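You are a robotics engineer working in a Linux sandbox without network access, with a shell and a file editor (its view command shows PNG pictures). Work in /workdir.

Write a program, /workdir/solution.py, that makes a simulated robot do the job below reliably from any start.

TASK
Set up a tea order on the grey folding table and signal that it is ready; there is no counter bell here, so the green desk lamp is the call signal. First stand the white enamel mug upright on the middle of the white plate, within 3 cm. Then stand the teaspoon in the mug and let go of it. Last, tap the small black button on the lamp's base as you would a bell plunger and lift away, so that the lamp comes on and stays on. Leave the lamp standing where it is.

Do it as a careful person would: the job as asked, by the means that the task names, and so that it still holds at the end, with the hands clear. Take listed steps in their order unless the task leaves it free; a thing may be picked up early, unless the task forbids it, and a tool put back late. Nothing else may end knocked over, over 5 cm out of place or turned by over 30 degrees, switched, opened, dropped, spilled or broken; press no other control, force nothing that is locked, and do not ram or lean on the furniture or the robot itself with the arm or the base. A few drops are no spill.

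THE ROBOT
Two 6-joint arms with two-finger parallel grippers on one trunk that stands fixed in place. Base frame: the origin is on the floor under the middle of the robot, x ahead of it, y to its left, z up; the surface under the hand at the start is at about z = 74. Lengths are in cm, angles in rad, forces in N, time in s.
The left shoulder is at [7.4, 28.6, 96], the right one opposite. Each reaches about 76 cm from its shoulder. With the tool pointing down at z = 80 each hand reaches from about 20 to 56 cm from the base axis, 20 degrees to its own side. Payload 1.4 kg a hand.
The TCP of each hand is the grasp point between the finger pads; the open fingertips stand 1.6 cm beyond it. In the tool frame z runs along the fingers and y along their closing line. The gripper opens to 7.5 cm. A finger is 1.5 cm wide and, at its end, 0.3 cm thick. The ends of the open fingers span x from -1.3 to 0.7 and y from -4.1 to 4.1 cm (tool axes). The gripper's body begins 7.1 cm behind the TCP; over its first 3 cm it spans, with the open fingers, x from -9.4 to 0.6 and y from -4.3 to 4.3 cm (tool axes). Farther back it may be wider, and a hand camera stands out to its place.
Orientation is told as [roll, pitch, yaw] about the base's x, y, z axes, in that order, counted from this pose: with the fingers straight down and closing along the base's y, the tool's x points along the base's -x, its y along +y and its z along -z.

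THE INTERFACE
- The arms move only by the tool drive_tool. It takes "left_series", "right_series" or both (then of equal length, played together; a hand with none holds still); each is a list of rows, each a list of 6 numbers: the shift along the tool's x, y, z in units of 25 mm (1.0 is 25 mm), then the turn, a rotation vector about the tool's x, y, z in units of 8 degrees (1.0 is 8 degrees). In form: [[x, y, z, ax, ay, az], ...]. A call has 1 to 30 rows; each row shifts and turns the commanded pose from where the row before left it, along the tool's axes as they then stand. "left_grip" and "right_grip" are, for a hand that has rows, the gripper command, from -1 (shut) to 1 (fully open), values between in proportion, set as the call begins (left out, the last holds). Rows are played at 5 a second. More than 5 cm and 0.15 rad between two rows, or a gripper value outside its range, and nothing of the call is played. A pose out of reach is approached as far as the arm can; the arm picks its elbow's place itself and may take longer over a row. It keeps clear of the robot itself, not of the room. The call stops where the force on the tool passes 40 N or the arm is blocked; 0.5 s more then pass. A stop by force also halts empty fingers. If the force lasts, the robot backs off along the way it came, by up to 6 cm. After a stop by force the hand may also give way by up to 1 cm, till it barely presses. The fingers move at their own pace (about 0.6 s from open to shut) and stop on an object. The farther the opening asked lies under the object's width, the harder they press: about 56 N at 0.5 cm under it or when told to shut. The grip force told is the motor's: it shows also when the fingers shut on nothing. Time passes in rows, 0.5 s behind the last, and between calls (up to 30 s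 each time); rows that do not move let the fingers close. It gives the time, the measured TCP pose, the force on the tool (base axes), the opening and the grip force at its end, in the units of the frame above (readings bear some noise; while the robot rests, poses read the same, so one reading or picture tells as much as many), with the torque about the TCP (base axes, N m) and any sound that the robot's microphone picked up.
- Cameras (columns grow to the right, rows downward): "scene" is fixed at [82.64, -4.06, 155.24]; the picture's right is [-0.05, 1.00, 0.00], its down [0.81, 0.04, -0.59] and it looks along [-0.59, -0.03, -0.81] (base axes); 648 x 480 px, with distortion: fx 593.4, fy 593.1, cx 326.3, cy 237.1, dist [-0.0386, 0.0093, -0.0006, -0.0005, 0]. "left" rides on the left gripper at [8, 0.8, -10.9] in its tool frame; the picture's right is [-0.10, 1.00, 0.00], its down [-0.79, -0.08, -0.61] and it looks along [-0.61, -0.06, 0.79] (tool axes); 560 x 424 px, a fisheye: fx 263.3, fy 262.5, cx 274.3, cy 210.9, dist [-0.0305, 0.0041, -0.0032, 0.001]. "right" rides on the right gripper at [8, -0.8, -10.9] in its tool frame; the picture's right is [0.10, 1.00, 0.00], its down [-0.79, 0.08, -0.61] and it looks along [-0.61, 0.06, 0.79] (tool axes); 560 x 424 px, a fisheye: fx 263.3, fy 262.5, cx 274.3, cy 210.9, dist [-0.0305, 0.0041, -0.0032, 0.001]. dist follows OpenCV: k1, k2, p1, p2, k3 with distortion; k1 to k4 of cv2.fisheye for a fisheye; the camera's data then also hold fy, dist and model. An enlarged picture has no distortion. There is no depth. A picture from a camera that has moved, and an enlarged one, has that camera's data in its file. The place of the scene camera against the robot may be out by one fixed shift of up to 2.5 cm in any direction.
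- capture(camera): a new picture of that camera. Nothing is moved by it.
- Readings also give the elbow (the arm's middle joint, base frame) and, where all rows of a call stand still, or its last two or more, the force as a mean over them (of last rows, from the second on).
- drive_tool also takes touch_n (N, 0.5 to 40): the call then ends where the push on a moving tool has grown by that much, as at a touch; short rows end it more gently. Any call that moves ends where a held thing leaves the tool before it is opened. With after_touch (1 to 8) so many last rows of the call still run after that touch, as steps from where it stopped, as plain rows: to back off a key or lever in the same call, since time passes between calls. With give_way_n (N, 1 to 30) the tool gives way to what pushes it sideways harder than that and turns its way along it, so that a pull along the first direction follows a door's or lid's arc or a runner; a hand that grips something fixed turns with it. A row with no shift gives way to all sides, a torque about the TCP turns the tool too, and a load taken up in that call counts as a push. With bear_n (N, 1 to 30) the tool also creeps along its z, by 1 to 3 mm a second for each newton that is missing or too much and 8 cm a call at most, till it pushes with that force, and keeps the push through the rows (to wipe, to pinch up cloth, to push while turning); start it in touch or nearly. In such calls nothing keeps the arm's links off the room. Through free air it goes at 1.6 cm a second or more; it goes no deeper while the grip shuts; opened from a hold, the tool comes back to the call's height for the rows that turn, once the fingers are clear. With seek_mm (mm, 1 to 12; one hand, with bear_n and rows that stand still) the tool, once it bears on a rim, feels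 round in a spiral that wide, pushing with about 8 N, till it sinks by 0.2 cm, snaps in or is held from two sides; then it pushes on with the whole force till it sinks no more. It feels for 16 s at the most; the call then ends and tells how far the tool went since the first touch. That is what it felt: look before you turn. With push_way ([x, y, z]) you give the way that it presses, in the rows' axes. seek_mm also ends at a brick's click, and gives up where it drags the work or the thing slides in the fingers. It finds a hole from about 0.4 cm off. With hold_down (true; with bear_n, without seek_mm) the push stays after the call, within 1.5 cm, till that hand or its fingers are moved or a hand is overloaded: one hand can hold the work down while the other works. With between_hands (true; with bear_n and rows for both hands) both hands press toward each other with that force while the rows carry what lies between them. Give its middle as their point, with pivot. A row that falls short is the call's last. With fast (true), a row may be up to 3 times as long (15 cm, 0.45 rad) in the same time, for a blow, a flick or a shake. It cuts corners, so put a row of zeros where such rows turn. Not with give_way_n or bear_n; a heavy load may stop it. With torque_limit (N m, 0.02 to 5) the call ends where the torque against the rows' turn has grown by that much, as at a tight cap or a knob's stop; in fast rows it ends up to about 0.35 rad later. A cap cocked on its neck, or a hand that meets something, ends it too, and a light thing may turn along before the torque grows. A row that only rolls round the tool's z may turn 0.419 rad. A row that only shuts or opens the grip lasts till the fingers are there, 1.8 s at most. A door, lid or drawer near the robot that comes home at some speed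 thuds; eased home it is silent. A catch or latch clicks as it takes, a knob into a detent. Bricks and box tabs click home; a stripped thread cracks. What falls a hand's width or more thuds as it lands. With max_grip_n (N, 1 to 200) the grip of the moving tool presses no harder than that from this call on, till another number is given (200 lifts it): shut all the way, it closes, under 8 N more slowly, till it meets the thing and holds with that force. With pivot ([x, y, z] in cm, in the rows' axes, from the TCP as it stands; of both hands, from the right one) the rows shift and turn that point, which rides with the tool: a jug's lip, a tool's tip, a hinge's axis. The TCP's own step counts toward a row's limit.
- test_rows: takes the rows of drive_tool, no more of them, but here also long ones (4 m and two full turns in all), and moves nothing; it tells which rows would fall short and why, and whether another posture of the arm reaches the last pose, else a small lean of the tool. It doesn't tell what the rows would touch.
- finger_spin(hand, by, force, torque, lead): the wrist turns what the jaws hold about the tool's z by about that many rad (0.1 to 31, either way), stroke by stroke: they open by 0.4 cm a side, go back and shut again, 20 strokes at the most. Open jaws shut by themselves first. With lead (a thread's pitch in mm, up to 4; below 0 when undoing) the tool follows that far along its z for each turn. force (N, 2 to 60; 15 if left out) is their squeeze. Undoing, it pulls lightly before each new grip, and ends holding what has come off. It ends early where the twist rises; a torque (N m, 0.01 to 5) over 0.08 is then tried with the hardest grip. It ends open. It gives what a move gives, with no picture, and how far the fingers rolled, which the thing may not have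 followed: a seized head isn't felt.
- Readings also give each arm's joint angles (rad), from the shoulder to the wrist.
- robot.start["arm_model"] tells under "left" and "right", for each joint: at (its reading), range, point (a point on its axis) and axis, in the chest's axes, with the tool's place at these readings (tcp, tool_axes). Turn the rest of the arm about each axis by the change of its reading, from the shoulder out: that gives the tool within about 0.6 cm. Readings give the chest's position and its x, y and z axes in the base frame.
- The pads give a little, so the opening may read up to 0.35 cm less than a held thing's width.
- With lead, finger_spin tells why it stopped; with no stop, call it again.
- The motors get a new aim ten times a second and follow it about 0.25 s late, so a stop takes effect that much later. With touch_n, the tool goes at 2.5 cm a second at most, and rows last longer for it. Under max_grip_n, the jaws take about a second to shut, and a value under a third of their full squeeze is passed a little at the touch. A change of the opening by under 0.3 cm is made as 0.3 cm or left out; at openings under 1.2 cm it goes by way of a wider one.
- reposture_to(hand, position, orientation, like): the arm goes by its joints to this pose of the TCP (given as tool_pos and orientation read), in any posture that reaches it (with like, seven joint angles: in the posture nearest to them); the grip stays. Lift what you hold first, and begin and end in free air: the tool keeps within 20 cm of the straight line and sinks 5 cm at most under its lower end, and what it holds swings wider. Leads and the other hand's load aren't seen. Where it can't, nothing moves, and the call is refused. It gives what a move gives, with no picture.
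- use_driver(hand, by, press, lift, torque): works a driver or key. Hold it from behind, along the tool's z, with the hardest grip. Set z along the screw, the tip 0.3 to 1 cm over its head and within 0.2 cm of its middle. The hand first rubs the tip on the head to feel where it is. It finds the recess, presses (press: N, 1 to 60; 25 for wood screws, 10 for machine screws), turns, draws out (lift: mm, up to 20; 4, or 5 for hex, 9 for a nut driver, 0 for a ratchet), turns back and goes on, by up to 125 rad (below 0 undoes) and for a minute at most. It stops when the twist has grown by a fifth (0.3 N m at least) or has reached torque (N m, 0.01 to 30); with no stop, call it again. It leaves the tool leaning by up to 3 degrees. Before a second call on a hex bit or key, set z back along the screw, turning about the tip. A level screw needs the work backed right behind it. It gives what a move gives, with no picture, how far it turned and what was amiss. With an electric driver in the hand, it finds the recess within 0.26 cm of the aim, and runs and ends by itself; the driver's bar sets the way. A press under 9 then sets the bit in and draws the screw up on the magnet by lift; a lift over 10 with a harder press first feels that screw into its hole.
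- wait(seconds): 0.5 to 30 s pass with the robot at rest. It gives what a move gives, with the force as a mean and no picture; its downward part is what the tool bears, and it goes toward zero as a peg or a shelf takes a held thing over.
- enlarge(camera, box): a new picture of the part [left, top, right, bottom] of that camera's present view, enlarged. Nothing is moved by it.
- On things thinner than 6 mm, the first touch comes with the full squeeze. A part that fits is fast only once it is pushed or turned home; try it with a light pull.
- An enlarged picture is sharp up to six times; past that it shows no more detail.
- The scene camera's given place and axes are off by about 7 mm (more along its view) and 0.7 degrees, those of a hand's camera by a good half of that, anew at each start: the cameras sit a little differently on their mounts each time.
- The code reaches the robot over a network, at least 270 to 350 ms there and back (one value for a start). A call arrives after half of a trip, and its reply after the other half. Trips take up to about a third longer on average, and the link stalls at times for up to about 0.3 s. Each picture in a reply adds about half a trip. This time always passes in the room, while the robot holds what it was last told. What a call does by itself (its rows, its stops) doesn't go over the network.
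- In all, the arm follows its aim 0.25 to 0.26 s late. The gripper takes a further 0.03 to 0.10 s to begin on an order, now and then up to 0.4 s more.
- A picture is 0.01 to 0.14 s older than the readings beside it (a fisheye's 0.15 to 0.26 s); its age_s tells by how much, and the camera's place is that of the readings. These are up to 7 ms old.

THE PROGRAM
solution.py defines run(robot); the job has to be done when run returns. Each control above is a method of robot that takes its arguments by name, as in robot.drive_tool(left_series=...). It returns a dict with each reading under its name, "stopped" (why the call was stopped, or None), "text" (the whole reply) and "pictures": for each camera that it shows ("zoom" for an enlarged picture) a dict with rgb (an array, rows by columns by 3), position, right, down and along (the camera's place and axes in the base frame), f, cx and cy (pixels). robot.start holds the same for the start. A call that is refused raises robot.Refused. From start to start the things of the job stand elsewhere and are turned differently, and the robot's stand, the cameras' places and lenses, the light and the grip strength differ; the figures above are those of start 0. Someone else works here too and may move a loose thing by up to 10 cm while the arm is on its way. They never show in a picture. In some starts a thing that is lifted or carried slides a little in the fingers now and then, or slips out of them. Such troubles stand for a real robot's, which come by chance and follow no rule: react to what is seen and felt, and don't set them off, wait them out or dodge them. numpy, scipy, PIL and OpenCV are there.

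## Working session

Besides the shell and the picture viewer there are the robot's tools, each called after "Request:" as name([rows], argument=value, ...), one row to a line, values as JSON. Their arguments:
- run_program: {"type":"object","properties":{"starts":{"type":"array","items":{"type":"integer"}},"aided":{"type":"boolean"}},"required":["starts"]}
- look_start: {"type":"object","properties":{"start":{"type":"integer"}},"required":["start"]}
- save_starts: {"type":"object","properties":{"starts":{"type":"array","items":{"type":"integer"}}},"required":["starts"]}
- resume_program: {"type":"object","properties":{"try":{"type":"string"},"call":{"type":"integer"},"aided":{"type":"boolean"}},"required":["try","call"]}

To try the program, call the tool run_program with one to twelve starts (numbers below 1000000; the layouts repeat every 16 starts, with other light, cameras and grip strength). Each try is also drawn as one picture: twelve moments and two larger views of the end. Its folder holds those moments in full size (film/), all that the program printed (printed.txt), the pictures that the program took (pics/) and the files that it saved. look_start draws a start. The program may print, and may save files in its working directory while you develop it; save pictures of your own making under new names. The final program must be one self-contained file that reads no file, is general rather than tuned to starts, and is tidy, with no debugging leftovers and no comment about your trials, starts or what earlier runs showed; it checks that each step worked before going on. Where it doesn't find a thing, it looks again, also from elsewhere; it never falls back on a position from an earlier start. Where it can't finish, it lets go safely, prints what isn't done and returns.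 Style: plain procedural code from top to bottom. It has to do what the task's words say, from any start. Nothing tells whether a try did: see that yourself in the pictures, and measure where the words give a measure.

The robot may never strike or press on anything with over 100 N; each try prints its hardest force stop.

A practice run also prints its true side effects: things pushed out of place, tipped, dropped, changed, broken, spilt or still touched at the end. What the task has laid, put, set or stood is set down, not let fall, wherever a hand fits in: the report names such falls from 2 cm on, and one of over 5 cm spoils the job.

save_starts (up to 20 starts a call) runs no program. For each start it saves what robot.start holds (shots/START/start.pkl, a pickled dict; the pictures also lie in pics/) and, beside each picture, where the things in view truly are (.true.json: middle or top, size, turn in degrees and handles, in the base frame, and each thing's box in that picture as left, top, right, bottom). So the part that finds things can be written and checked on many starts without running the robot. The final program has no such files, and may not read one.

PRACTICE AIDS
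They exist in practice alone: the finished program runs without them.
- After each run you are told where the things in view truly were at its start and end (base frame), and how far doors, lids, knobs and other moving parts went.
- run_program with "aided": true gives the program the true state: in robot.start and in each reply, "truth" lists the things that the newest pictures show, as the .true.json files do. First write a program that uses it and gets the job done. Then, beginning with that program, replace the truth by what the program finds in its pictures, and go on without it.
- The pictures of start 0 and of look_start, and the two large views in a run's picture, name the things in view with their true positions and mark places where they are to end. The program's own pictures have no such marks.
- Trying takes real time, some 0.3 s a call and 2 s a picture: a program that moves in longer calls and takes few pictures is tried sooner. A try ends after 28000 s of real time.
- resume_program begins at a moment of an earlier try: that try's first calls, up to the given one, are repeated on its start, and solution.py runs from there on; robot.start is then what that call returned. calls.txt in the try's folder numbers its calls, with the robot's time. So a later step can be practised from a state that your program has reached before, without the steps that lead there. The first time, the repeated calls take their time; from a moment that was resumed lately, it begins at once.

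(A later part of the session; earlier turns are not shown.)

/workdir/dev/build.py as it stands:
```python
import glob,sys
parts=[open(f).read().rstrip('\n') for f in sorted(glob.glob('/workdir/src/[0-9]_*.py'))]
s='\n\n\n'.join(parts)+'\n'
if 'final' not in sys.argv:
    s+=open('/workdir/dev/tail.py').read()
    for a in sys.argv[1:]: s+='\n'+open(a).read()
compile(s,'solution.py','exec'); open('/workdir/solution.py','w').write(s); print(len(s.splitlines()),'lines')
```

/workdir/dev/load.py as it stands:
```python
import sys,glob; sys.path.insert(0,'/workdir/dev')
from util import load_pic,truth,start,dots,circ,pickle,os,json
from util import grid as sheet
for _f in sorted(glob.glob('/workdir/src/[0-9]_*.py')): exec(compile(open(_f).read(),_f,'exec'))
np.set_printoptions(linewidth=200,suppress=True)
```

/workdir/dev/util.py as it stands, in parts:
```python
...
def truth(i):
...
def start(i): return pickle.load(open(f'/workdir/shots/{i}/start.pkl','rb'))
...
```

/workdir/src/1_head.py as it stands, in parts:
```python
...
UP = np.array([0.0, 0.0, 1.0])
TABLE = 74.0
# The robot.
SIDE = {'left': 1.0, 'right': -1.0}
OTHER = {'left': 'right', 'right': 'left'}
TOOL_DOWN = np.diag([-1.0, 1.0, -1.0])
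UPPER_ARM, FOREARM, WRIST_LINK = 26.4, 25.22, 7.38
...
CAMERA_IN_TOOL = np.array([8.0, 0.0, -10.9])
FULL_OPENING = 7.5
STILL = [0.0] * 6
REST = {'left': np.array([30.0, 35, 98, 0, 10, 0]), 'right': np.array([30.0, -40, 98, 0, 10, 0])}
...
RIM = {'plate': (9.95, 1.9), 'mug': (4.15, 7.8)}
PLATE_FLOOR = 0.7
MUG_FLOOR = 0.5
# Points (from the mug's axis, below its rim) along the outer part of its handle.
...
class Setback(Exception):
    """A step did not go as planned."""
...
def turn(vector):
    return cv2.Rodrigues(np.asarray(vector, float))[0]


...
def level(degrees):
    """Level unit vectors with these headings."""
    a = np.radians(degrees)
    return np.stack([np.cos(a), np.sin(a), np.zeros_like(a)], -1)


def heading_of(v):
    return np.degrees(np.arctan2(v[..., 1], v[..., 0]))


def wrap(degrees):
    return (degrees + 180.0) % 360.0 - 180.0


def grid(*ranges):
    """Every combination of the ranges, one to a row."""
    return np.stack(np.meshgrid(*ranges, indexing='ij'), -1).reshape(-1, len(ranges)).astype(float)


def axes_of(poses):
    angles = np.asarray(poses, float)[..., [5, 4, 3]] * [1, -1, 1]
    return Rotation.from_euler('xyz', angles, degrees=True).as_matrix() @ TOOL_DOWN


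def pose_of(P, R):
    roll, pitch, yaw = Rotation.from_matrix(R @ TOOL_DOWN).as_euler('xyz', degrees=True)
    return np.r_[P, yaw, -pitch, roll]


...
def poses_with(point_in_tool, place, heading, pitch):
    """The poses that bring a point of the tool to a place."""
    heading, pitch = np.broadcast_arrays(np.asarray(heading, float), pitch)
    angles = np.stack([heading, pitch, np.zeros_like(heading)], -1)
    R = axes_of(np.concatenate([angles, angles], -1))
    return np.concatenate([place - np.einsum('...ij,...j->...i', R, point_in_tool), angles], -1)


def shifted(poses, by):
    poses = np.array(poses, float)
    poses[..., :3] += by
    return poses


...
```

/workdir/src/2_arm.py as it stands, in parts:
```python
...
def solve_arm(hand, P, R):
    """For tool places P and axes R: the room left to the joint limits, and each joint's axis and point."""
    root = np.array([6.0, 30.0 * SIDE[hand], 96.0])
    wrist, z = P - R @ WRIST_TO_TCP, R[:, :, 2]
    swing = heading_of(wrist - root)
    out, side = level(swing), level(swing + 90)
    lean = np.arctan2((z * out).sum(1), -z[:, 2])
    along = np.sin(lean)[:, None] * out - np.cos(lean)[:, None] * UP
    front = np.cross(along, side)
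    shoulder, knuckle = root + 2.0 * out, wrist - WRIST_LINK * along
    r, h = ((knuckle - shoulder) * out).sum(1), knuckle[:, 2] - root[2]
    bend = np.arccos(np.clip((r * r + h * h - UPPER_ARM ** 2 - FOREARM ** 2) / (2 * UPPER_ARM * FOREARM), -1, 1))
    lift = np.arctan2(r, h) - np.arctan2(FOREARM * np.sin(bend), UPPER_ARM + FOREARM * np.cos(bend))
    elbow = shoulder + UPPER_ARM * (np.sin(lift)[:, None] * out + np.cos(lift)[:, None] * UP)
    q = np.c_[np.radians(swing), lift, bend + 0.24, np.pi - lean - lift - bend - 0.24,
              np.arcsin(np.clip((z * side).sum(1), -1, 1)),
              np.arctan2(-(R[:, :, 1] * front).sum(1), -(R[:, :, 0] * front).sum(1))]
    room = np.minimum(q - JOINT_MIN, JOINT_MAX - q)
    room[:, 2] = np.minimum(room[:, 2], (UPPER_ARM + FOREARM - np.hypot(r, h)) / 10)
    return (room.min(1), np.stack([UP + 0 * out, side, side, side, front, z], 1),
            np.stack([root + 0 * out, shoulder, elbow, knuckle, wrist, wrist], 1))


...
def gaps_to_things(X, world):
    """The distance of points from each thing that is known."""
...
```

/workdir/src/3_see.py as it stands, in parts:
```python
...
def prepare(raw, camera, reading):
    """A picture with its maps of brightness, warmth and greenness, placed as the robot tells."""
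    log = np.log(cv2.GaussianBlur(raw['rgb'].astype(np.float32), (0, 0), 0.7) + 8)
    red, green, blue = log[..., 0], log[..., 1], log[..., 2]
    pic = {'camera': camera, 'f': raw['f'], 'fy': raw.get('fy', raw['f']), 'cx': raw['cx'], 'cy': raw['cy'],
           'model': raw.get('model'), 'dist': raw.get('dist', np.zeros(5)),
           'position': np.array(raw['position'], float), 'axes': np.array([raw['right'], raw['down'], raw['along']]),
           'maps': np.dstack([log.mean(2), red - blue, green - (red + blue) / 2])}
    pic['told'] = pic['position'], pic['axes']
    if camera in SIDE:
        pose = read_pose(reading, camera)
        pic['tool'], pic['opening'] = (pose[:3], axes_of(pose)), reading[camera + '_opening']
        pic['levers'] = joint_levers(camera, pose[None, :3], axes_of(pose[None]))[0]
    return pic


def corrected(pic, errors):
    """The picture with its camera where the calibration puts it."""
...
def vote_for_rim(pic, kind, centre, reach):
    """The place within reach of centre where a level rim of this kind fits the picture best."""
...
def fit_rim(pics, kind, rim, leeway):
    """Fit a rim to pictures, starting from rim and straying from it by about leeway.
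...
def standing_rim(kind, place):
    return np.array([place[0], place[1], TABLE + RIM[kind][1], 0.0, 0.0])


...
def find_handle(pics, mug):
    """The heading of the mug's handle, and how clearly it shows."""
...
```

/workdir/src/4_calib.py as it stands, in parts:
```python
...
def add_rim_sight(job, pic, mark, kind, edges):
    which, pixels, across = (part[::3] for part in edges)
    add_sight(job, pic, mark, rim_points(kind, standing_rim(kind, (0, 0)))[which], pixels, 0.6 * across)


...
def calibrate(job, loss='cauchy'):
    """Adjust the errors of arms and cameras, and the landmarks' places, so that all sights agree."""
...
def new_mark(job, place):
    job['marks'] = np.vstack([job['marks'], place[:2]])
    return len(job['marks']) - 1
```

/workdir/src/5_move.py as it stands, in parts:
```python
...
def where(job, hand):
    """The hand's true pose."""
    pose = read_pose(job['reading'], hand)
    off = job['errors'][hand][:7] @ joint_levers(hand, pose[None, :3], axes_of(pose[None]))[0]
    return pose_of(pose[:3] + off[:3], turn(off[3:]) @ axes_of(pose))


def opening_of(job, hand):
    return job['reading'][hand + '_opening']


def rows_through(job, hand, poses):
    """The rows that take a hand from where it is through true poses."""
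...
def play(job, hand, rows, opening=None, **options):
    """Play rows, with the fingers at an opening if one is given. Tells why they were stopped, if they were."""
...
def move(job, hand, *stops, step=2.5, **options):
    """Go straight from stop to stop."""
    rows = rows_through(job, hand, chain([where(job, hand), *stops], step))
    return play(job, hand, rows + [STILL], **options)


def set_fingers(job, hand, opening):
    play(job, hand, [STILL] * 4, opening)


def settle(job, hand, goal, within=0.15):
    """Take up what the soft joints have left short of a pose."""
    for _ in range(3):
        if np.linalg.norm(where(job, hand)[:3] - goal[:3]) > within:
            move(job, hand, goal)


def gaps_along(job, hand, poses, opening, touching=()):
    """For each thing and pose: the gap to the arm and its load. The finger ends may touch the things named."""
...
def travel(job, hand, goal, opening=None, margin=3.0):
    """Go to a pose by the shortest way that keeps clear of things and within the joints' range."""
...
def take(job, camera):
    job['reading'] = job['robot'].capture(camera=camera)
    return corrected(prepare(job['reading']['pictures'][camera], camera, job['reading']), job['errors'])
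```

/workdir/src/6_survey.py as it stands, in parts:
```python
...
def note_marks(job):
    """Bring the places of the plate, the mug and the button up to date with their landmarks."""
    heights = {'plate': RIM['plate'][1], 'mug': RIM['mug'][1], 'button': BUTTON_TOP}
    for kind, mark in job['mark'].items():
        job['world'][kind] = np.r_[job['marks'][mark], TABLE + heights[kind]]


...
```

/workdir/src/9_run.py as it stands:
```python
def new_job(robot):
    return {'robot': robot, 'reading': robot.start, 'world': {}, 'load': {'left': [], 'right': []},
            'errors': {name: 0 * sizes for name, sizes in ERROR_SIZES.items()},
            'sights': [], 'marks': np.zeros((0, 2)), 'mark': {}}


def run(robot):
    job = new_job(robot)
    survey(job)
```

Request:
run_program(starts=[0,3,12,13], aided=true)

```text
start 0: the program ran to its end; ended at 6 s after 3 calls; force stops 0; side effects: none; picture: runs/007_start0/film.png
truly, at the start (base frame, cm): enamel mug middle [54.6, -20.8, 78.0], turned -90.0 degrees; side plate middle [34.6, -20.0, 75.0], turned -73.0 degrees; teaspoon middle [23.9, 15.1, 74.7], turned -93.0 degrees; lamp button middle [54.2, 12.3, 76.6], slid to -0.0 (shut 0.0, open 0.3); lamp gooseneck middle [60.7, 8.2, 96.7], turned to -0.0 degrees (shut -70.0, open 70.0); lamp neck middle [59.5, 13.7, 91.3], turned to 0.2 degrees (shut -35.0, open 30.0); lamp shade middle [62.7, 1.4, 97.9], turned to 0.0 degrees (shut -50.0, open 40.0); desk lamp middle [59.2, 10.3, 80.8], turned -90.0 degrees
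truly, at the end (base frame, cm): enamel mug middle [54.6, -20.8, 78.0], turned -90.0 degrees; side plate middle [34.6, -20.0, 75.0], turned -73.0 degrees; teaspoon middle [23.9, 15.1, 74.7], turned -93.0 degrees; lamp button middle [54.2, 12.3, 76.6], slid to -0.0 (shut 0.0, open 0.3); lamp neck middle [59.5, 13.7, 91.3], turned to 0.2 degrees (shut -35.0, open 30.0); lamp shade middle [62.7, 1.4, 97.9], turned to 0.0 degrees (shut -50.0, open 40.0); packet of labels middle [60.8, 23.6, 74.6], turned -90.0 degrees; lamp gooseneck middle [60.7, 8.2, 96.7], turned to -0.0 degrees (shut -70.0, open 70.0); desk lamp middle [59.2, 10.3, 80.8], turned -90.0 degrees
truly, parts that move: lamp button slides from 0 (shut) to 3 (open) mm: -0 at the start, -0 to -0 on the way, -0 at the end; lamp gooseneck turns from -70 (shut) to 70 (open) degrees: -0 at the start, -0 to -0 on the way, -0 at the end; lamp neck turns from -35 (shut) to 30 (open) degrees: 0.2 at the start, 0.2 to 0.2 on the way, 0.2 at the end; lamp shade turns from -50 (shut) to 40 (open) degrees: 0 at the start, 0 to 0 on the way, 0 at the end
_Spy(robot))
         ~~~~~~~~~~~~~~~~~~~~~~~~~~~~~~~~~^^^^^^^^^^^^^
  File "solution.py", line 761, in _probe
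    job = new_job(robot); survey(job)
                          ~~~~~~^^^^^
  File "solution.py", line 739, in g
    try: r = f(*a, **k)
             ~^^^^^^^^^
  File "solution.py", line 680, in survey
    pics.append(take(job, hand))
                ~~~~^^^^^^^^^^^
  File "solution.py", line 626, in take
    return corrected(prepare(job['reading']['pictures'][camera], camera, job['reading']), job['errors'])
                     ~~~~~~~^^^^^^^^^^^^^^^^^^^^^^^^^^^^^^^^^^^^^^^^^^^^^^^^^^^^^^^^^^^^
  File "solution.py", line 246, in prepare
    pose = read_pose(reading, camera)
  File "solution.py", line 112, in read_pose
    roll, pitch, yaw = np.degrees(reading[hand + '_orientation'])
                                  ~~~~~~~^^^^^^^^^^^^^^^^^^^^^^^
KeyError: 'right_orientation'

start 3: the program ran to its end; ended at 6 s after 3 calls; force stops 0; side effects: none; picture: runs/007_start3/film.png
truly, at the start (base frame, cm): enamel mug middle [64.5, -9.0, 78.0], turned -90.0 degrees; side plate middle [44.8, -12.8, 75.0], turned -88.0 degrees; teaspoon middle [36.1, 5.5, 74.7], turned 46.0 degrees; lamp button middle [54.2, 17.3, 76.6], slid to -0.0 (shut 0.0, open 0.3); lamp gooseneck middle [60.7, 13.2, 96.7], turned to -0.0 degrees (shut -70.0, open 70.0); lamp neck middle [59.5, 18.7, 91.3], turned to 0.2 degrees (shut -35.0, open 30.0); lamp shade middle [62.7, 6.4, 97.9], turned to 0.0 degrees (shut -50.0, open 40.0); desk lamp middle [59.2, 15.3, 80.8], turned -90.0 degrees
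truly, at the end (base frame, cm): enamel mug middle [64.5, -9.0, 78.0], turned -90.0 degrees; side plate middle [44.8, -12.8, 75.0], turned -88.0 degrees; teaspoon middle [36.1, 5.5, 74.7], turned 46.0 degrees; lamp button middle [54.2, 17.3, 76.6], slid to -0.0 (shut 0.0, open 0.3); lamp neck middle [59.5, 18.7, 91.3], turned to 0.2 degrees (shut -35.0, open 30.0); lamp gooseneck middle [60.7, 13.2, 96.7], turned to -0.0 degrees (shut -70.0, open 70.0); packet of labels middle [60.8, 28.6, 74.6], turned -90.0 degrees; lamp shade middle [62.7, 6.4, 97.9], turned to 0.0 degrees (shut -50.0, open 40.0); desk lamp middle [59.2, 15.3, 80.8], turned -90.0 degrees; pencil eraser middle [67.5, 28.1, 74.8], turned -98.0 degrees
truly, parts that move: lamp button slides from 0 (shut) to 3 (open) mm: -0 at the start, -0 to -0 on the way, -0 at the end; lamp gooseneck turns from -70 (shut) to 70 (open) degrees: -0 at the start, -0 to -0 on the way, -0 at the end; lamp neck turns from -35 (shut) to 30 (open) degrees: 0.2 at the start, 0.2 to 0.2 on the way, 0.2 at the end; lamp shade turns from -50 (shut) to 40 (open) degrees: 0 at the start, 0 to 0 on the way, 0 at the end
_Spy(robot))
         ~~~~~~~~~~~~~~~~~~~~~~~~~~~~~~~~~^^^^^^^^^^^^^
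  File "solution.py", line 761, in _probe
    job = new_job(robot); survey(job)
                          ~~~~~~^^^^^
  File "solution.py", line 739, in g
    try: r = f(*a, **k)
             ~^^^^^^^^^
  File "solution.py", line 680, in survey
    pics.append(take(job, hand))
                ~~~~^^^^^^^^^^^
  File "solution.py", line 626, in take
    return corrected(prepare(job['reading']['pictures'][camera], camera, job['reading']), job['errors'])
                     ~~~~~~~^^^^^^^^^^^^^^^^^^^^^^^^^^^^^^^^^^^^^^^^^^^^^^^^^^^^^^^^^^^^
  File "solution.py", line 246, in prepare
    pose = read_pose(reading, camera)
  File "solution.py", line 112, in read_pose
    roll, pitch, yaw = np.degrees(reading[hand + '_orientation'])
                                  ~~~~~~~^^^^^^^^^^^^^^^^^^^^^^^
KeyError: 'right_orientation'

start 12: the program ran to its end; ended at 5 s after 3 calls; force stops 0; side effects: none; picture: runs/007_start12/film.png
truly, at the start (base frame, cm): enamel mug middle [59.9, -7.0, 78.0], turned -90.0 degrees; side plate middle [33.2, -13.5, 75.0], turned 131.0 degrees; teaspoon middle [38.3, 17.9, 74.7], turned 91.0 degrees; lamp button middle [54.2, 12.3, 76.6], slid to -0.0 (shut 0.0, open 0.3); lamp neck middle [59.5, 13.7, 91.3], turned to 0.2 degrees (shut -35.0, open 30.0); lamp shade middle [62.7, 1.4, 97.9], turned to 0.0 degrees (shut -50.0, open 40.0); desk lamp middle [59.2, 10.3, 80.8], turned -90.0 degrees; packet of labels middle [60.8, 23.6, 74.6], turned -90.0 degrees
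truly, at the end (base frame, cm): enamel mug middle [59.9, -7.0, 78.0], turned -90.0 degrees; side plate middle [33.2, -13.5, 75.0], turned 131.0 degrees; teaspoon middle [38.3, 17.9, 74.7], turned 91.0 degrees; lamp button middle [54.2, 12.3, 76.6], slid to -0.0 (shut 0.0, open 0.3); lamp neck middle [59.5, 13.7, 91.3], turned to 0.2 degrees (shut -35.0, open 30.0); lamp shade middle [62.7, 1.4, 97.9], turned to 0.0 degrees (shut -50.0, open 40.0); packet of labels middle [60.8, 23.6, 74.6], turned -90.0 degrees; lamp gooseneck middle [60.7, 8.2, 96.7], turned to -0.0 degrees (shut -70.0, open 70.0); desk lamp middle [59.2, 10.3, 80.8], turned -90.0 degrees
truly, parts that move: lamp button slides from 0 (shut) to 3 (open) mm: -0 at the start, -0 to -0 on the way, -0 at the end; lamp neck turns from -35 (shut) to 30 (open) degrees: 0.2 at the start, 0.2 to 0.2 on the way, 0.2 at the end; lamp shade turns from -50 (shut) to 40 (open) degrees: 0 at the start, 0 to 0 on the way, 0 at the end; lamp gooseneck turns from -70 (shut) to 70 (open) degrees: -0 at the start, -0 to -0 on the way, -0 at the end
_Spy(robot))
         ~~~~~~~~~~~~~~~~~~~~~~~~~~~~~~~~~^^^^^^^^^^^^^
  File "solution.py", line 761, in _probe
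    job = new_job(robot); survey(job)
                          ~~~~~~^^^^^
  File "solution.py", line 739, in g
    try: r = f(*a, **k)
             ~^^^^^^^^^
  File "solution.py", line 680, in survey
    pics.append(take(job, hand))
                ~~~~^^^^^^^^^^^
  File "solution.py", line 626, in take
    return corrected(prepare(job['reading']['pictures'][camera], camera, job['reading']), job['errors'])
                     ~~~~~~~^^^^^^^^^^^^^^^^^^^^^^^^^^^^^^^^^^^^^^^^^^^^^^^^^^^^^^^^^^^^
  File "solution.py", line 246, in prepare
    pose = read_pose(reading, camera)
  File "solution.py", line 112, in read_pose
    roll, pitch, yaw = np.degrees(reading[hand + '_orientation'])
                                  ~~~~~~~^^^^^^^^^^^^^^^^^^^^^^^
KeyError: 'right_orientation'

start 13: the program ran to its end; ended at 7 s after 3 calls; force stops 0; side effects: none; picture: runs/007_start13/film.png
truly, at the start (base frame, cm): enamel mug middle [69.7, -9.4, 78.0], turned -90.0 degrees; side plate middle [47.7, -17.2, 75.0], turned 18.0 degrees; teaspoon middle [46.6, 10.4, 74.7], turned -119.0 degrees; lamp button middle [59.2, 17.3, 76.6], slid to -0.0 (shut 0.0, open 0.3); lamp gooseneck middle [65.7, 13.2, 96.7], turned to -0.0 degrees (shut -70.0, open 70.0); lamp neck middle [64.5, 18.7, 91.3], turned to 0.2 degrees (shut -35.0, open 30.0); lamp shade middle [67.7, 6.4, 97.9], turned to 0.0 degrees (shut -50.0, open 40.0)
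truly, at the end (base frame, cm): enamel mug middle [69.7, -9.4, 78.0], turned -90.0 degrees; side plate middle [47.7, -17.2, 75.0], turned 18.0 degrees; teaspoon middle [46.6, 10.4, 74.7], turned -119.0 degrees; lamp neck middle [64.5, 18.7, 91.3], turned to 0.2 degrees (shut -35.0, open 30.0); lamp gooseneck middle [65.7, 13.2, 96.7], turned to -0.0 degrees (shut -70.0, open 70.0); packet of labels middle [65.8, 28.6, 74.6], turned -90.0 degrees
truly, parts that move: lamp button slides from 0 (shut) to 3 (open) mm: -0 at the start, -0 to -0 on the way, -0 at the end; lamp gooseneck turns from -70 (shut) to 70 (open) degrees: -0 at the start, -0 to -0 on the way, -0 at the end; lamp neck turns from -35 (shut) to 30 (open) degrees: 0.2 at the start, 0.2 to 0.2 on the way, 0.2 at the end; lamp shade turns from -50 (shut) to 40 (open) degrees: 0 at the start, 0 to 0 on the way, 0 at the end
_Spy(robot))
         ~~~~~~~~~~~~~~~~~~~~~~~~~~~~~~~~~^^^^^^^^^^^^^
  File "solution.py", line 761, in _probe
    job = new_job(robot); survey(job)
                          ~~~~~~^^^^^
  File "solution.py", line 739, in g
    try: r = f(*a, **k)
             ~^^^^^^^^^
  File "solution.py", line 680, in survey
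    pics.append(take(job, hand))
                ~~~~^^^^^^^^^^^
  File "solution.py", line 626, in take
    return corrected(prepare(job['reading']['pictures'][camera], camera, job['reading']), job['errors'])
                     ~~~~~~~^^^^^^^^^^^^^^^^^^^^^^^^^^^^^^^^^^^^^^^^^^^^^^^^^^^^^^^^^^^^
  File "solution.py", line 246, in prepare
    pose = read_pose(reading, camera)
  File "solution.py", line 112, in read_pose
    roll, pitch, yaw = np.degrees(reading[hand + '_orientation'])
                                  ~~~~~~~^^^^^^^^^^^^^^^^^^^^^^^
KeyError: 'right_orientation'
```

```bash
cd /workdir; python3 - <<'E'
p='src/5_move.py'; s=open(p).read()
s=s.replace("""    job['reading'] = job['robot'].capture(camera=camera)
    return corrected(prepare(job['reading']['pictures'][camera], camera, job['reading']), job['errors'])""","""    raw = job['robot'].capture(camera=camera)['pictures'][camera]
    return corrected(prepare(raw, camera, job['reading']), job['errors'])""")
open(p,'w').write(s)
E
rm -r runs/007*; python3 dev/build.py dev/p_touch.py
```

```text
776 lines
```

Request:
run_program(starts=[3], aided=true)

```text
start 3: the program ran to its end; ended at 103 s after 66 calls; force stops 0; side effects: none; picture: runs/008_start3/film.png
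truly, at the start (base frame, cm): enamel mug middle [64.5, -9.0, 78.0], turned -90.0 degrees; side plate middle [44.8, -12.8, 75.0], turned -88.0 degrees; teaspoon middle [36.1, 5.5, 74.7], turned 46.0 degrees; lamp button middle [54.2, 17.3, 76.6], slid to -0.0 (shut 0.0, open 0.3); lamp gooseneck middle [60.7, 13.2, 96.7], turned to -0.0 degrees (shut -70.0, open 70.0); lamp neck middle [59.5, 18.7, 91.3], turned to 0.2 degrees (shut -35.0, open 30.0); lamp shade middle [62.7, 6.4, 97.9], turned to 0.0 degrees (shut -50.0, open 40.0); desk lamp middle [59.2, 15.3, 80.8], turned -90.0 degrees
truly, at the end (base frame, cm): enamel mug middle [64.5, -9.0, 78.0], turned -90.0 degrees; side plate middle [44.8, -12.8, 75.0], turned -88.0 degrees; teaspoon middle [36.1, 5.5, 74.7], turned 46.0 degrees; lamp button middle [54.2, 17.3, 76.6], slid to -0.0 (shut 0.0, open 0.3); lamp neck middle [59.5, 18.7, 91.3], turned to 0.2 degrees (shut -35.0, open 30.0); packet of labels middle [60.8, 28.6, 74.6], turned -90.0 degrees; desk lamp middle [59.2, 15.3, 80.8], turned -90.0 degrees; lamp gooseneck middle [60.7, 13.2, 96.7], turned to -0.0 degrees (shut -70.0, open 70.0); pencil eraser middle [67.5, 28.1, 74.8], turned -98.0 degrees; lamp shade middle [62.7, 6.4, 97.9], turned to 0.0 degrees (shut -50.0, open 40.0)
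truly, parts that move: lamp button slides from 0 (shut) to 3 (open) mm: -0 at the start, -0 to -0 on the way, -0 at the end; lamp gooseneck turns from -70 (shut) to 70 (open) degrees: -0 at the start, -0 to -0 on the way, -0 at the end; lamp neck turns from -35 (shut) to 30 (open) degrees: 0.2 at the start, 0.2 to 0.2 on the way, 0.2 at the end; lamp shade turns from -50 (shut) to 40 (open) degrees: 0 at the start, 0 to 0 on the way, 0 at the end
```

```bash
cd /workdir; cat runs/008_start3/notes.txt; cat >> dev/load.py <<'E'
def load_run(d):
    d=glob.glob('/workdir/runs/'+d+'*')[0] if not os.path.isdir(d) else d
    s,log=pickle.load(open(d+'/log.pkl','rb'))
    def fill(r,n):
        for c,p in r.get('pictures',{}).items():
            f=f'{d}/pics/{n:03d}_{c}.png'
            if os.path.exists(f): p['rgb']=cv2.imread(f)[:,:,::-1].copy()
    fill(s,0)
    for n,(name,k,r) in enumerate(log): fill(r,n+1)
    return s,log
class Done(BaseException): pass
class Replay:
    class Refused(Exception): pass
    def __init__(s,d,upto=None,strict=True): s.start,s.log=load_run(d); s.n=0; s.upto=upto or len(s.log)
    def __getattr__(s,name):
        def g(**k):
            if s.n>=s.upto: raise Done()
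            n,kk,r=s.log[s.n]
            if n!=name: raise Done(f'call {s.n+1}: {name} vs {n}')
            s.n+=1; return r
        return g
def show(d,ns,path='/workdir/pics/a.png',n=4,size=(480,364)):
    d=glob.glob('/workdir/runs/'+d+'*')[0]; ims=[]
    for f in sorted(glob.glob(d+'/pics/*.png')):
        k=int(os.path.basename(f).split('_')[0])
        if k in ns:
            im=cv2.imread(f)[:,:,::-1].copy(); cv2.putText(im,os.path.basename(f)[:-4],(5,20),0,0.7,(255,255,0),2); ims.append(im)
    sheet(ims,n,path,size)
E
python3 -c "
import sys; sys.path.insert(0,'dev')
from load import *
show('008',range(1,25),n=3)"
```

```text
[19] calibrate ['soft_l1'] 0.3s ->
[19] calibrate [] 0.4s ->
[19] survey [] 3.0s ->
[26] down [40.22, 27.95, 78.35, -0.2, 0.44, -0.03] [-4.4, 1.0, 0.8]
[27] down [40.23, 27.98, 78.21, -0.09, 0.61, -0.03] [0.4, 0.1, 1.4]
[28] down [40.25, 27.97, 77.85, -0.2, 0.61, -0.03] [-0.6, -0.4, 2.8]
[29] down [40.25, 27.96, 77.45, -0.2, 0.55, -0.03] [-0.2, 0.4, 1.4]
[30] down [40.3, 27.97, 77.08, -0.2, 0.61, -0.03] [0.3, 0.6, 2.3]
[31] down [40.27, 27.96, 76.74, -0.2, 0.55, -0.03] [0.0, 0.6, 1.9]
[32] down [40.22, 27.95, 76.37, -0.2, 0.55, -0.03] [0.1, 0.0, 1.9]
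[33] down [40.17, 28.02, 75.96, -0.09, 0.44, -0.03] [-3.1, -0.6, 2.7]
[34] down [40.22, 27.98, 75.66, -0.09, 0.44, -0.03] [-0.5, 1.2, 2.0]
[35] down [40.23, 27.99, 75.37, -0.09, 0.55, -0.03] [0.2, 1.2, 1.5]
[36] down [40.22, 27.94, 75.34, -0.2, 0.55, -0.03] [-1.3, 0.8, 5.1]
[37] down [40.23, 27.97, 75.32, -0.2, 0.55, -0.03] [-1.1, -0.3, 7.0]
[38] down [40.23, 27.97, 75.32, -0.2, 0.55, -0.03] [-2.4, 0.1, 8.2]
[39] down [40.24, 27.97, 75.31, -0.2, 0.55, -0.03] [-4.6, 0.3, 10.3]
[40] up [39.18, 27.99, 77.08, -0.2, -1.56, 0.12]
[41] pre [40.06, 28.0, 77.99, -0.03, -0.25, -0.02] [-0.5, 0.1, -1.5]
[42] STOP stopped in row 5 (left hand): the force on the tool changed by as much as was asked; the commanded pose now lies on the row's line, as far along as the tool got
[42] touch [40.35, 27.99, 77.91, -0.03, 0.44, -0.03] [0.3, 0.2, 1.0] t: 67.7
[43] still [40.43, 28.0, 77.9, -0.03, 0.67, 0.03] [0.0, 0.3, 0.4]
[44] back [40.1, 28.0, 78.07, -0.03, 0.15, -0.02] [40.0, 28.0, 78.5, 0.0, 0.0, 0.0]
[49] down [30.12, 28.04, 78.26, -50.16, 25.44, 0.06] [0.0, -0.2, 2.2]
[50] down [30.11, 28.07, 77.98, -50.05, 25.44, 0.18] [0.3, -1.5, 4.6]
[51] down [30.06, 28.04, 77.64, -50.16, 25.38, 0.06] [-0.5, -1.0, 1.8]
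[52] down [30.03, 28.06, 77.27, -50.05, 25.43, 0.0] [-0.1, -0.4, 2.2]
[53] down [30.13, 28.0, 76.9, -50.28, 25.44, 0.18] [-0.6, -0.2, 3.9]
[54] down [30.15, 28.03, 76.58, -50.16, 25.44, 0.18] [-0.5, 0.2, 3.7]
[55] down [30.07, 28.02, 76.18, -50.16, 25.44, 0.06] [0.3, 0.4, 3.0]
[56] down [30.06, 28.02, 75.86, -50.16, 25.44, 0.18] [0.3, -0.2, 2.1]
[57] down [30.1, 28.01, 75.54, -50.16, 25.44, 0.18] [-0.1, 0.9, 1.5]
[58] down [30.05, 28.05, 75.33, -50.16, 25.43, 0.06] [-1.8, 0.3, 6.0]
[59] down [30.06, 28.03, 75.31, -50.16, 25.44, 0.06] [-2.9, 1.6, 15.5]
[60] down [30.05, 28.01, 75.29, -49.93, 25.49, -0.05] [-5.8, 1.4, 21.0]
[61] up [29.57, 27.97, 78.19, -49.77, 24.74, -0.72]
[62] pre [30.04, 28.0, 78.28, -50.28, 24.93, 0.36] [-3.3, 0.8, 0.6]
[63] STOP stopped in row 19 (left hand): the force on the tool changed by as much as was asked; the commanded pose now lies on the row's line, as far along as the tool got
[63] touch [30.5, 28.07, 75.38, -50.27, 25.16, 0.53] [-1.5, 0.2, 0.4] t: 97.8
[64] still [30.5, 28.05, 75.38, -50.27, 25.16, 0.53] [1.4, -0.6, -0.7]
[65] back [29.48, 28.02, 78.2, -49.94, 24.51, -0.32] [30.0, 28.0, 78.5, -50.0, 25.0, 0.0]
[66] world {'lamp': [58.5, 15.5, 1.4], 'plate': [44.2, -12.9, 75.9], 'mug': [63.9, -7.7, 81.8], 'button': [53.4, 17.0, 77.0]}
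[66] left [-0.25, 0.06, -0.13, 0.01, 0.22, -0.46, -0.49, -1.52, -0.64, -0.23, -0.02, -1.87, 0.08]
[66] right [-0.2, 0.24, -0.08, 0.77, 0.24, 0.49, -0.38, 0.3, 0.73, 1.69, -0.72, -1.05, 0.03]
[66] scene [0.0, -0.08, -0.29, 0.36, 0.51, 0.5]
```

View /workdir/pics/a.png

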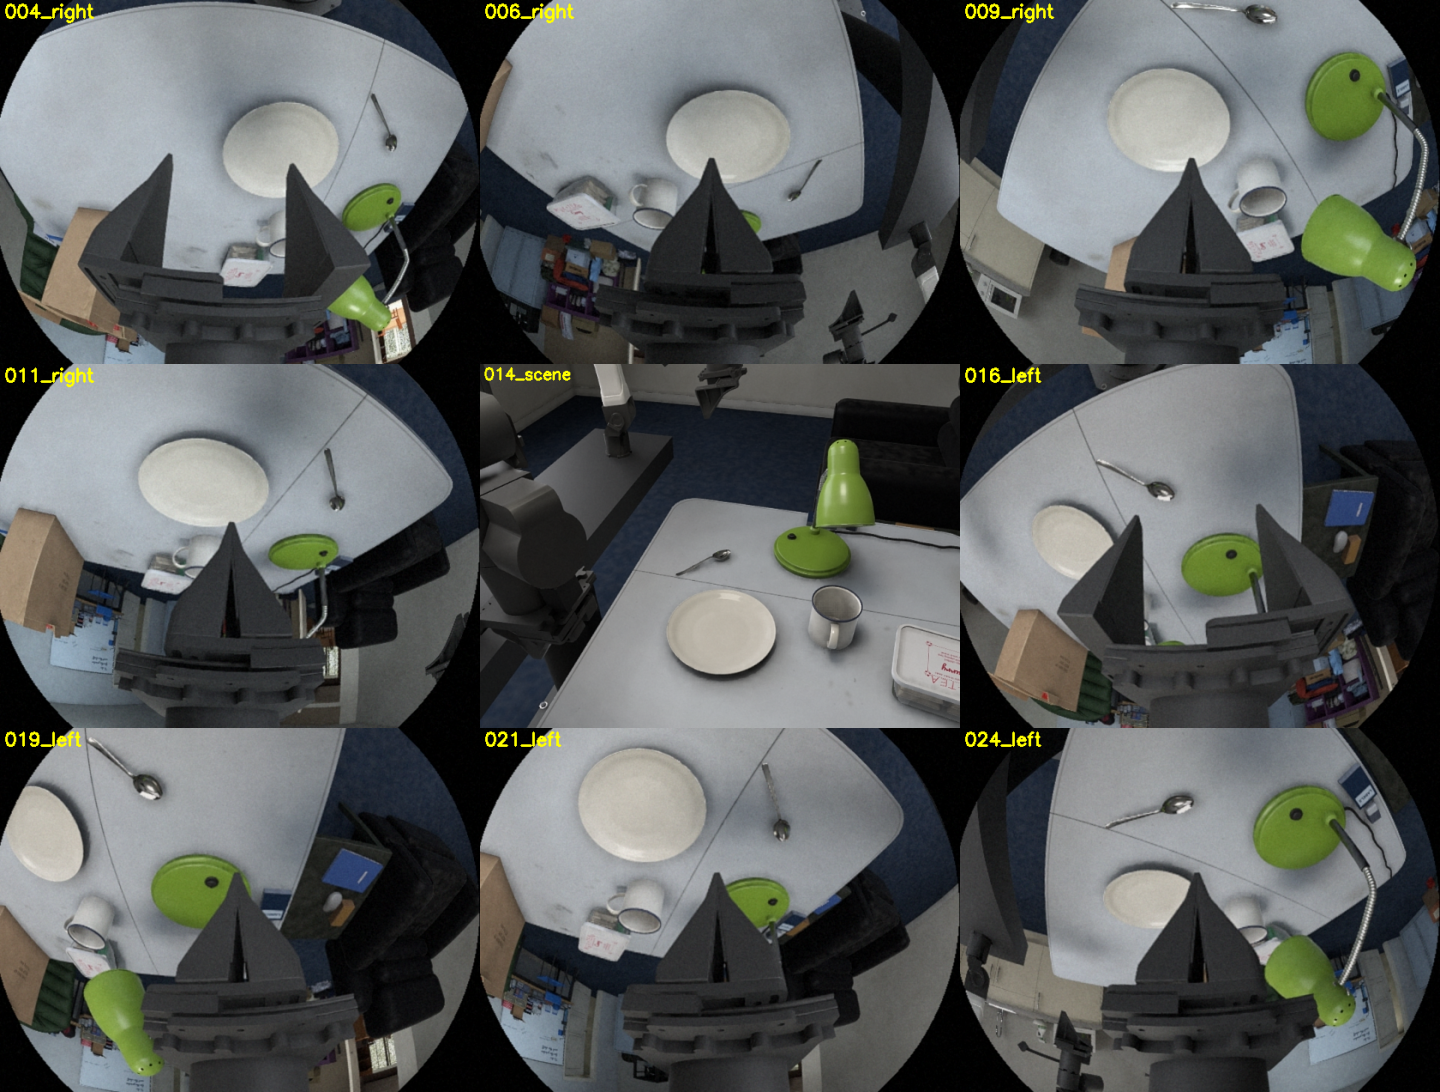

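```bash
cd /workdir; cat >> src/5_move.py <<'E'


def look_at(job, hand, target, distance, heading, pitch, opening=0.0):
    """Take a picture of a place from the free viewpoint that is most like the one asked for."""
    tries = grid([0, 5, 10, 16], np.arange(-60, 61, 15), np.arange(-20, 31, 10))
    in_tool = CAMERA_IN_TOOL + (distance + tries[:, :1]) * CLEAR_OF_FINGERS
    poses = poses_with(in_tool, target, heading + tries[:, 1], pitch + tries[:, 2])
    cameras = poses[:, :3] + axes_of(poses) @ CAMERA_IN_TOOL
    sight = gaps_to_things(target + np.linspace(0.25, 1, 8)[:, None, None] * (cameras - target), job['world'])
    hidden = np.min([sight[name].min(0) for name in ('lamp', 'trunk', 'mug') if name in sight], 0) < 2.0
    clear = gaps_along(job, hand, poses, max(opening, opening_of(job, hand))).min(0)
    cost = np.abs(tries) @ [0.15, 0.03, 0.07] + 3 * hidden + 4 * np.maximum(3.5 - clear, 0)
    travel(job, hand, poses[cost.argmin()], opening)
    return take(job, hand)


def heading_from_shoulder(hand, place):
    return heading_of(place - SHOULDER[hand])


def feel_down(job, hand, depth, step=0.3):
    """Sink in small steps until the hand stalls on something. Tells whether it did within depth."""
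    for i in range(int(depth / step) + 1):
        before = where(job, hand)
        if play(job, hand, rows_through(job, hand, shifted(before, -step * UP)[None])):
            return True
        if i > 0 and before[2] - where(job, hand)[2] < 0.35 * step:
            play(job, hand, rows_through(job, hand, shifted(where(job, hand), step * UP)[None]))
            return True
    return False


def drawn_back(poses, by):
    """The poses moved back along the fingers."""
    return shifted(poses, -by * axes_of(poses)[..., 2])
E
python3 - <<'E'
p='/workdir/src/1_head.py'; s=open(p).read()
s=s.replace("FULL_OPENING = 7.5\n","CLEAR_OF_FINGERS = np.array([-0.31, 0.0, 0.95])\nFULL_OPENING = 7.5\n")
s=s.replace("TOOL_DOWN =","SHOULDER = {'left': np.array([6.0, 30.0, 96.0]), 'right': np.array([6.0, -30.0, 96.0])}\nTOOL_DOWN =")
s=s.replace("SIDE = {'left': 1.0, 'right': -1.0}\n","")
open(p,'w').write(s)
p='/workdir/src/2_arm.py'; s=open(p).read()
s=s.replace("root = np.array([6.0, 30.0 * SIDE[hand], 96.0])","root = SHOULDER[hand]")
open(p,'w').write(s)
p='/workdir/src/3_see.py'; s=open(p).read()
s=s.replace("if camera in SIDE:","if camera != 'scene':")
open(p,'w').write(s)
E
cat >> src/6_survey.py <<'E'


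def search_rim(pics, kind, expected, leeway, reach):
    """Fit a rim where it is expected or, failing that, wherever it shows within reach. Gives None if it does not."""
    best = fit_rim(pics, kind, expected, leeway)
    if best[1].max() < 0.7:
        for pic in pics if reach else []:
            other = fit_rim(pics, kind, np.r_[vote_for_rim(pic, kind, expected[:3], reach), 0, 0], leeway)
            if (other[1] ** 2).sum() > (best[1] ** 2).sum():
                best = other
    return best if (best[1] ** 2).sum() > LEAST_SHARE[kind] ** 2 else None


def relocate(job, kind, pics, reach=13):
    """Find the standing plate or mug anew, and let the pictures improve the calibration. Gives its rim or None."""
    world = job['world']
    found = search_rim(pics, kind, np.r_[world[kind], 0, 0], np.array([2, 2, 0.7, 0.08, 0.08]), reach)
    if found is None:
        return None
    rim, shares, edges = found
    on_plate = kind == 'mug' and np.linalg.norm(rim[:2] - world['plate'][:2]) < 14
    if on_plate:
        job['mark'].pop(kind, None)
        world[kind] = rim[:3]
        return rim
    if kind not in job['mark'] or np.linalg.norm(rim[:2] - world[kind][:2]) > 1.0:
        job['mark'][kind] = new_mark(job, rim)
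    for pic, share, edge in zip(pics, shares, edges):
        if share > 0.45:
            add_rim_sight(job, pic, job['mark'][kind], kind, edge)
    calibrate(job)
    note_marks(job)
    return standing_rim(kind, world[kind])


def recorrected(job, pics):
    return [corrected(pic, job['errors']) for pic in pics]


def all_views(job):
    return [take(job, camera) for camera in ('left', 'right', 'scene')]
E
sed -i "s/^PLATE_FLOOR = 0.7/LEAST_SHARE = {'plate': 0.45, 'mug': 0.6}\nPLATE_FLOOR = 0.7/" src/1_head.py
cat > src/7_mug.py <<'E'
# ---------------------------------------------------------------- step 1: the mug onto the plate

def inspect_mug(job, hand):
    """Look at the mug, its handle and the plate from close by. Gives the mug's rim."""
    world, pics = job['world'], [take(job, 'scene')]
    for turned, distance, reach in ((-15, 24, 13), (35, 24, 13), (0, 36, 25), (-45, 36, 25), (50, 40, 35)):
        heading = heading_from_shoulder(hand, world['mug']) + turned
        pics = recorrected(job, pics[-2:]) + [look_at(job, hand, world['mug'], distance, heading, 10)]
        before = world['mug']
        rim = relocate(job, 'mug', pics, reach)
        if rim is not None and turned != -15 and np.linalg.norm(rim[:2] - before[:2]) < 3:
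            pics = recorrected(job, pics)
            relocate(job, 'plate', pics)
            world['handle'] = find_handle(pics, world['mug'])[0]
            return rim
    raise Setback('the mug is not to be seen standing')


def mug_grips(world):
    """Poses that pinch the mug's wall at the rim or take its handle by the sides, and how awkward each is."""
    mug, handle = world['mug'], world['handle']
    heading, pitch, side = grid(np.arange(-90, 91, 10), np.arange(0, 61, 10), [-90, 90]).T
    depth = np.interp(pitch, [10, 60], [1.3, 0.3])
    wall = poses_with(np.zeros(3), mug + 4.0 * level(heading + side) - depth[:, None] * UP, heading, pitch)
    wall_cost = np.abs(pitch - 10) / 20 + 20 * (np.abs(wrap(heading + side - handle)) < 45)
    turned, pitch = grid([-10, 0, 10], np.arange(10, 61, 10)).T
    strap = poses_with(np.zeros(3), mug + 6.7 * level(handle) - 1.6 * UP, wrap(handle + 180 + turned), pitch)
    strap_cost = HANDLE_COST + np.abs(pitch - 35) / 40 + np.abs(turned) / 15
    return np.vstack([wall, strap]), np.r_[wall_cost, strap_cost]


def lifted(poses, world):
    """The poses with the mug raised a little and started toward the plate."""
    return shifted(poses, CARRY_HEIGHT * UP + 2.0 * level(heading_of(world['plate'] - world['mug'])))


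def choose_mug_grip(job, hand):
    grips, cost = mug_grips(job['world'])
    for poses in (drawn_back(grips, 6.0), drawn_back(grips, 3.0), grips):
        gaps = gaps_along(job, hand, poses, MUG_OPENING, touching=('mug', 'handle'))
        cost = cost + shortfall(gaps)
    cost += shortfall(gaps_along(job, hand, lifted(grips, job['world']), 1.0, touching=('mug', 'handle')))
    if cost.min() > 30:
        raise Setback('the hand has no room at the mug')
    return grips[cost.argmin()]


def shortfall(gaps):
    """A cost for each pose that grows as its gaps close."""
    return (0.12 * np.maximum(3.0 - gaps, 0) ** 2 + 20 * np.maximum(0.3 - gaps, 0)).sum(0)


def hold_mug(job, hand, rim):
    """Note how a mug with this rim sits in the hand."""
    pose = where(job, hand)
    P, R = pose[:3], axes_of(pose)
    job['hold'] = (rim[:3] - P) @ R, turn([rim[3], rim[4], 0]) @ UP @ R
    ring = rim[:3] + 3.3 * level(np.arange(0, 360, 45))
    job['load'][hand] = list(np.c_[(np.vstack([ring - 0.8 * UP, ring - 6.8 * UP]) - P) @ R, np.ones(16)])


def held_rim(job, hand):
    pose = where(job, hand)
    centre, axis = (axes_of(pose) @ part for part in job['hold'])
    return np.r_[pose[:3] + centre, -np.arcsin(axis[1]), np.arcsin(axis[0])]


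def check_hold(job, hand, pics):
    """Measure how the mug sits in the hand."""
    found = search_rim(pics, 'mug', held_rim(job, hand), np.array([0.7, 0.7, 0.7, 0.08, 0.08]), 0)
    note('hold', held_rim(job, hand), found and found[0], found and found[1], opening_of(job, hand))
    if found is not None:
        hold_mug(job, hand, found[0])


def grasp_mug(job, hand):
    world = job['world']
    grip, seen = choose_mug_grip(job, hand), world['mug']
    travel(job, hand, drawn_back(grip, 6.0), MUG_OPENING)
    rim = relocate(job, 'mug', all_views(job))
    if rim is None or np.linalg.norm(rim[:2] - seen[:2]) > 1.2:
        raise Setback('the mug is no longer where it was')
    grip = shifted(grip, world['mug'] - seen)
    settle(job, hand, drawn_back(grip, 4.5), 0.3)
    if move(job, hand, grip, step=1.0, touch_n=20):
        raise Setback('the fingers met something at the mug')
    settle(job, hand, grip, 0.3)
    hold_mug(job, hand, rim)
    set_fingers(job, hand, 0.0)
    note('gripped', grip, where(job, hand), opening_of(job, hand), job['reading'][hand + '_finger_force'])
    up = lifted(grip, world)
    job['mug was'] = world.pop('mug')
    job['mark'].pop('mug', None)
    if move(job, hand, shifted(grip, 1.2 * UP), up, step=0.8):
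        raise Setback('the mug did not come up')
    check_hold(job, hand, all_views(job))


def poses_over_plate(job, hand, turns):
    """Poses that stand the held mug upright on the plate's middle, turned by these angles from how it is now."""
    centre, axis = job['hold']
    R = axes_of(where(job, hand))
    R = turn(np.cross(R @ axis, UP)) @ R
    target = np.r_[job['world']['plate'][:2], TABLE + PLATE_FLOOR + RIM['mug'][1]]
    turned = [turn(np.radians(angle) * UP) @ R for angle in turns]
    return np.array([pose_of(target - R @ centre, R) for R in turned])


def carry_mug(job, hand):
    world, turns = job['world'], np.arange(-90, 91, 10)
    above = (CARRY_HEIGHT - PLATE_FLOOR) * UP
    for _ in range(4):
        poses = poses_over_plate(job, hand, turns)
        cost = np.abs(turns) / 40 + sum(shortfall(gaps_along(job, hand, p, 1.0)) for p in (poses, drawn_back(poses, 6.0)))
        travel(job, hand, shifted(poses[cost.argmin()], above))
        pics = all_views(job)
        check_hold(job, hand, pics)
        relocate(job, 'plate', pics)
        goal = poses_over_plate(job, hand, [0])[0]
        if np.linalg.norm(goal[:2] - where(job, hand)[:2]) < 1.5:
            break
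    move(job, hand, shifted(goal, 0.9 * UP), step=0.6, touch_n=20)
    touched = feel_down(job, hand, 2.0)
    note('set down', touched, goal, where(job, hand))
    release_mug(job, hand)


def release_mug(job, hand):
    job['world']['mug'] = held_rim(job, hand)[:3]
    job['world'].pop('handle', None)
    job['load'][hand] = []
    set_fingers(job, hand, MUG_OPENING)
    move(job, hand, drawn_back(where(job, hand), 6.0), step=1.2)


def stand_mug_on_plate(job):
    world, hand = job['world'], 'right'
    look_at(job, 'left', (world['mug'] + world['plate']) / 2, 44, -75, 25)
    inspect_mug(job, hand)
    grasp_mug(job, hand)
    carry_mug(job, hand)
    rim = inspect_mug(job, hand)
    note('placed', rim, world['plate'])
E
sed -i "s/^MUG_FLOOR = 0.5/MUG_FLOOR = 0.5\nMUG_OPENING = 3.6\nCARRY_HEIGHT = 3.0\nHANDLE_COST = 1.5/" src/1_head.py
sed -i "s/^    survey(job)$/    survey(job)\n    stand_mug_on_plate(job)/" src/9_run.py
sed -i "s/^_TRACE = .*/_TRACE = {'survey': 0, 'relocate': 1, 'find_handle': 2, 'choose_mug_grip': 1}/" dev/tail.py
cat >> dev/load.py <<'E'
def note(*a): print(*[np.round(x,2).tolist() if isinstance(x,(np.ndarray,float,np.floating)) else x for x in a])
def true_job(i):
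    class R: start=start(i)
    job=new_job(R); T=truth(i); w=job['world']
    w.update(lamp=np.r_[T['desk lamp']['centre'][:2],0],plate=np.r_[T['side plate']['centre'][:2],75.9],mug=np.r_[T['enamel mug']['centre'][:2],81.8],handle=-90.,button=np.r_[T['lamp button']['centre'][:2],77])
    job['reading']=dict(R.start)
    for h in REST: put(job,h,REST[h])
    return job,T
def put(job,h,p): job['reading'][h+'_tool_pos']=p[:3]; job['reading'][h+'_orientation']=np.radians([p[5],-p[4],p[3]])
E
cat > dev/t2.py <<'E'
from load import *
for i in range(16):
    job,T=true_job(i); g=choose_mug_grip(job,'right')
    G=np.min([gaps_along(job,'right',p[None],MUG_OPENING,('mug','handle'))[:,0] for p in (g,drawn_back(g,6),lifted(g,job['world']))],0)
    print(i,(g-np.r_[job['world']['mug'],0,0,0]).round(1),G.round(1))
print(list(gaps_to_things(np.zeros((1,3)),job['world'])))
E
python3 dev/t2.py; python3 dev/build.py
```

```text
0 [ -4.    0.   -1.3 -90.   10.    0. ] [ 5.  25.   4.9  2.6  4.4 16.9  6.  36.2  8.6]
1 [-3.8  1.4 -1.1 70.  20.   0. ] [ 5.3 20.8 10.6  2.6  4.5 16.3  3.  28.7  7.8]
2 [ -3.9  -0.7  -1.3 -80.   10.    0. ] [ 5.  23.   6.3  2.6  4.3 15.4  5.5 27.1  7.3]
3 [ 3.1 -2.6 -0.5 50.  50.   0. ] [ 6.  20.4  6.4  1.8  3.1 16.3  4.1 43.7  6.3]
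4 [-3.1  2.6 -1.1 50.  20.   0. ] [ 5.3 20.9 13.9  2.6  4.7 24.5 11.2 46.   3.4]
5 [ -3.5  -2.   -1.1 -60.   20.    0. ] [ 5.3 22.   5.7  2.6  5.3 21.2  9.6 38.5  4.2]
6 [ 0.  -6.7 -1.6 80.  50.   0. ] [ 4.9 20.5 12.6  5.1  4.5 12.2  3.3 43.8  5.6]
7 [ -4.    0.   -1.3 -90.   10.    0. ] [ 5.  24.6  7.4  2.6  4.4 22.4 10.2 34.4  6.7]
8 [ -4.    0.   -1.3 -90.   10.    0. ] [ 5.  23.2  7.9  2.6  4.4 16.5  4.8 32.1  4.2]
9 [ -3.5  -2.   -1.3 -60.   10.    0. ] [ 5.  21.7  5.6  2.6  4.3 21.2 11.1 34.2  2.5]
10 [ -4.    0.   -1.3 -90.   10.    0. ] [ 5.  23.8 10.4  2.6  4.4 17.8  5.  39.5  6.7]
11 [ -4.    0.   -1.3 -90.    0.    0. ] [ 4.9 22.1  6.8  2.6  3.6 23.2  8.8 36.5  3.3]
12 [ 0.  -6.7 -1.6 80.  40.   0. ] [ 5.  20.7 14.1  4.6  4.5 12.8  2.  42.1  5. ]
13 [-3.5  2.  -0.5 60.  50.   0. ] [ 6.  18.8  4.3  1.8  3.3 11.4  1.3 40.2  1.6]
14 [ 0.  -6.7 -1.6 80.  40.   0. ] [ 5.  20.  13.4  4.6  4.5 13.4  2.1 42.5  2.4]
15 [ -4.    0.   -1.3 -90.   10.    0. ] [ 5.  25.4 11.1  2.6  4.4 22.7 11.3 33.5  5.6]
['table', 'trunk', 'plate', 'mug', 'handle', 'foot', 'lamp']
985 lines
```

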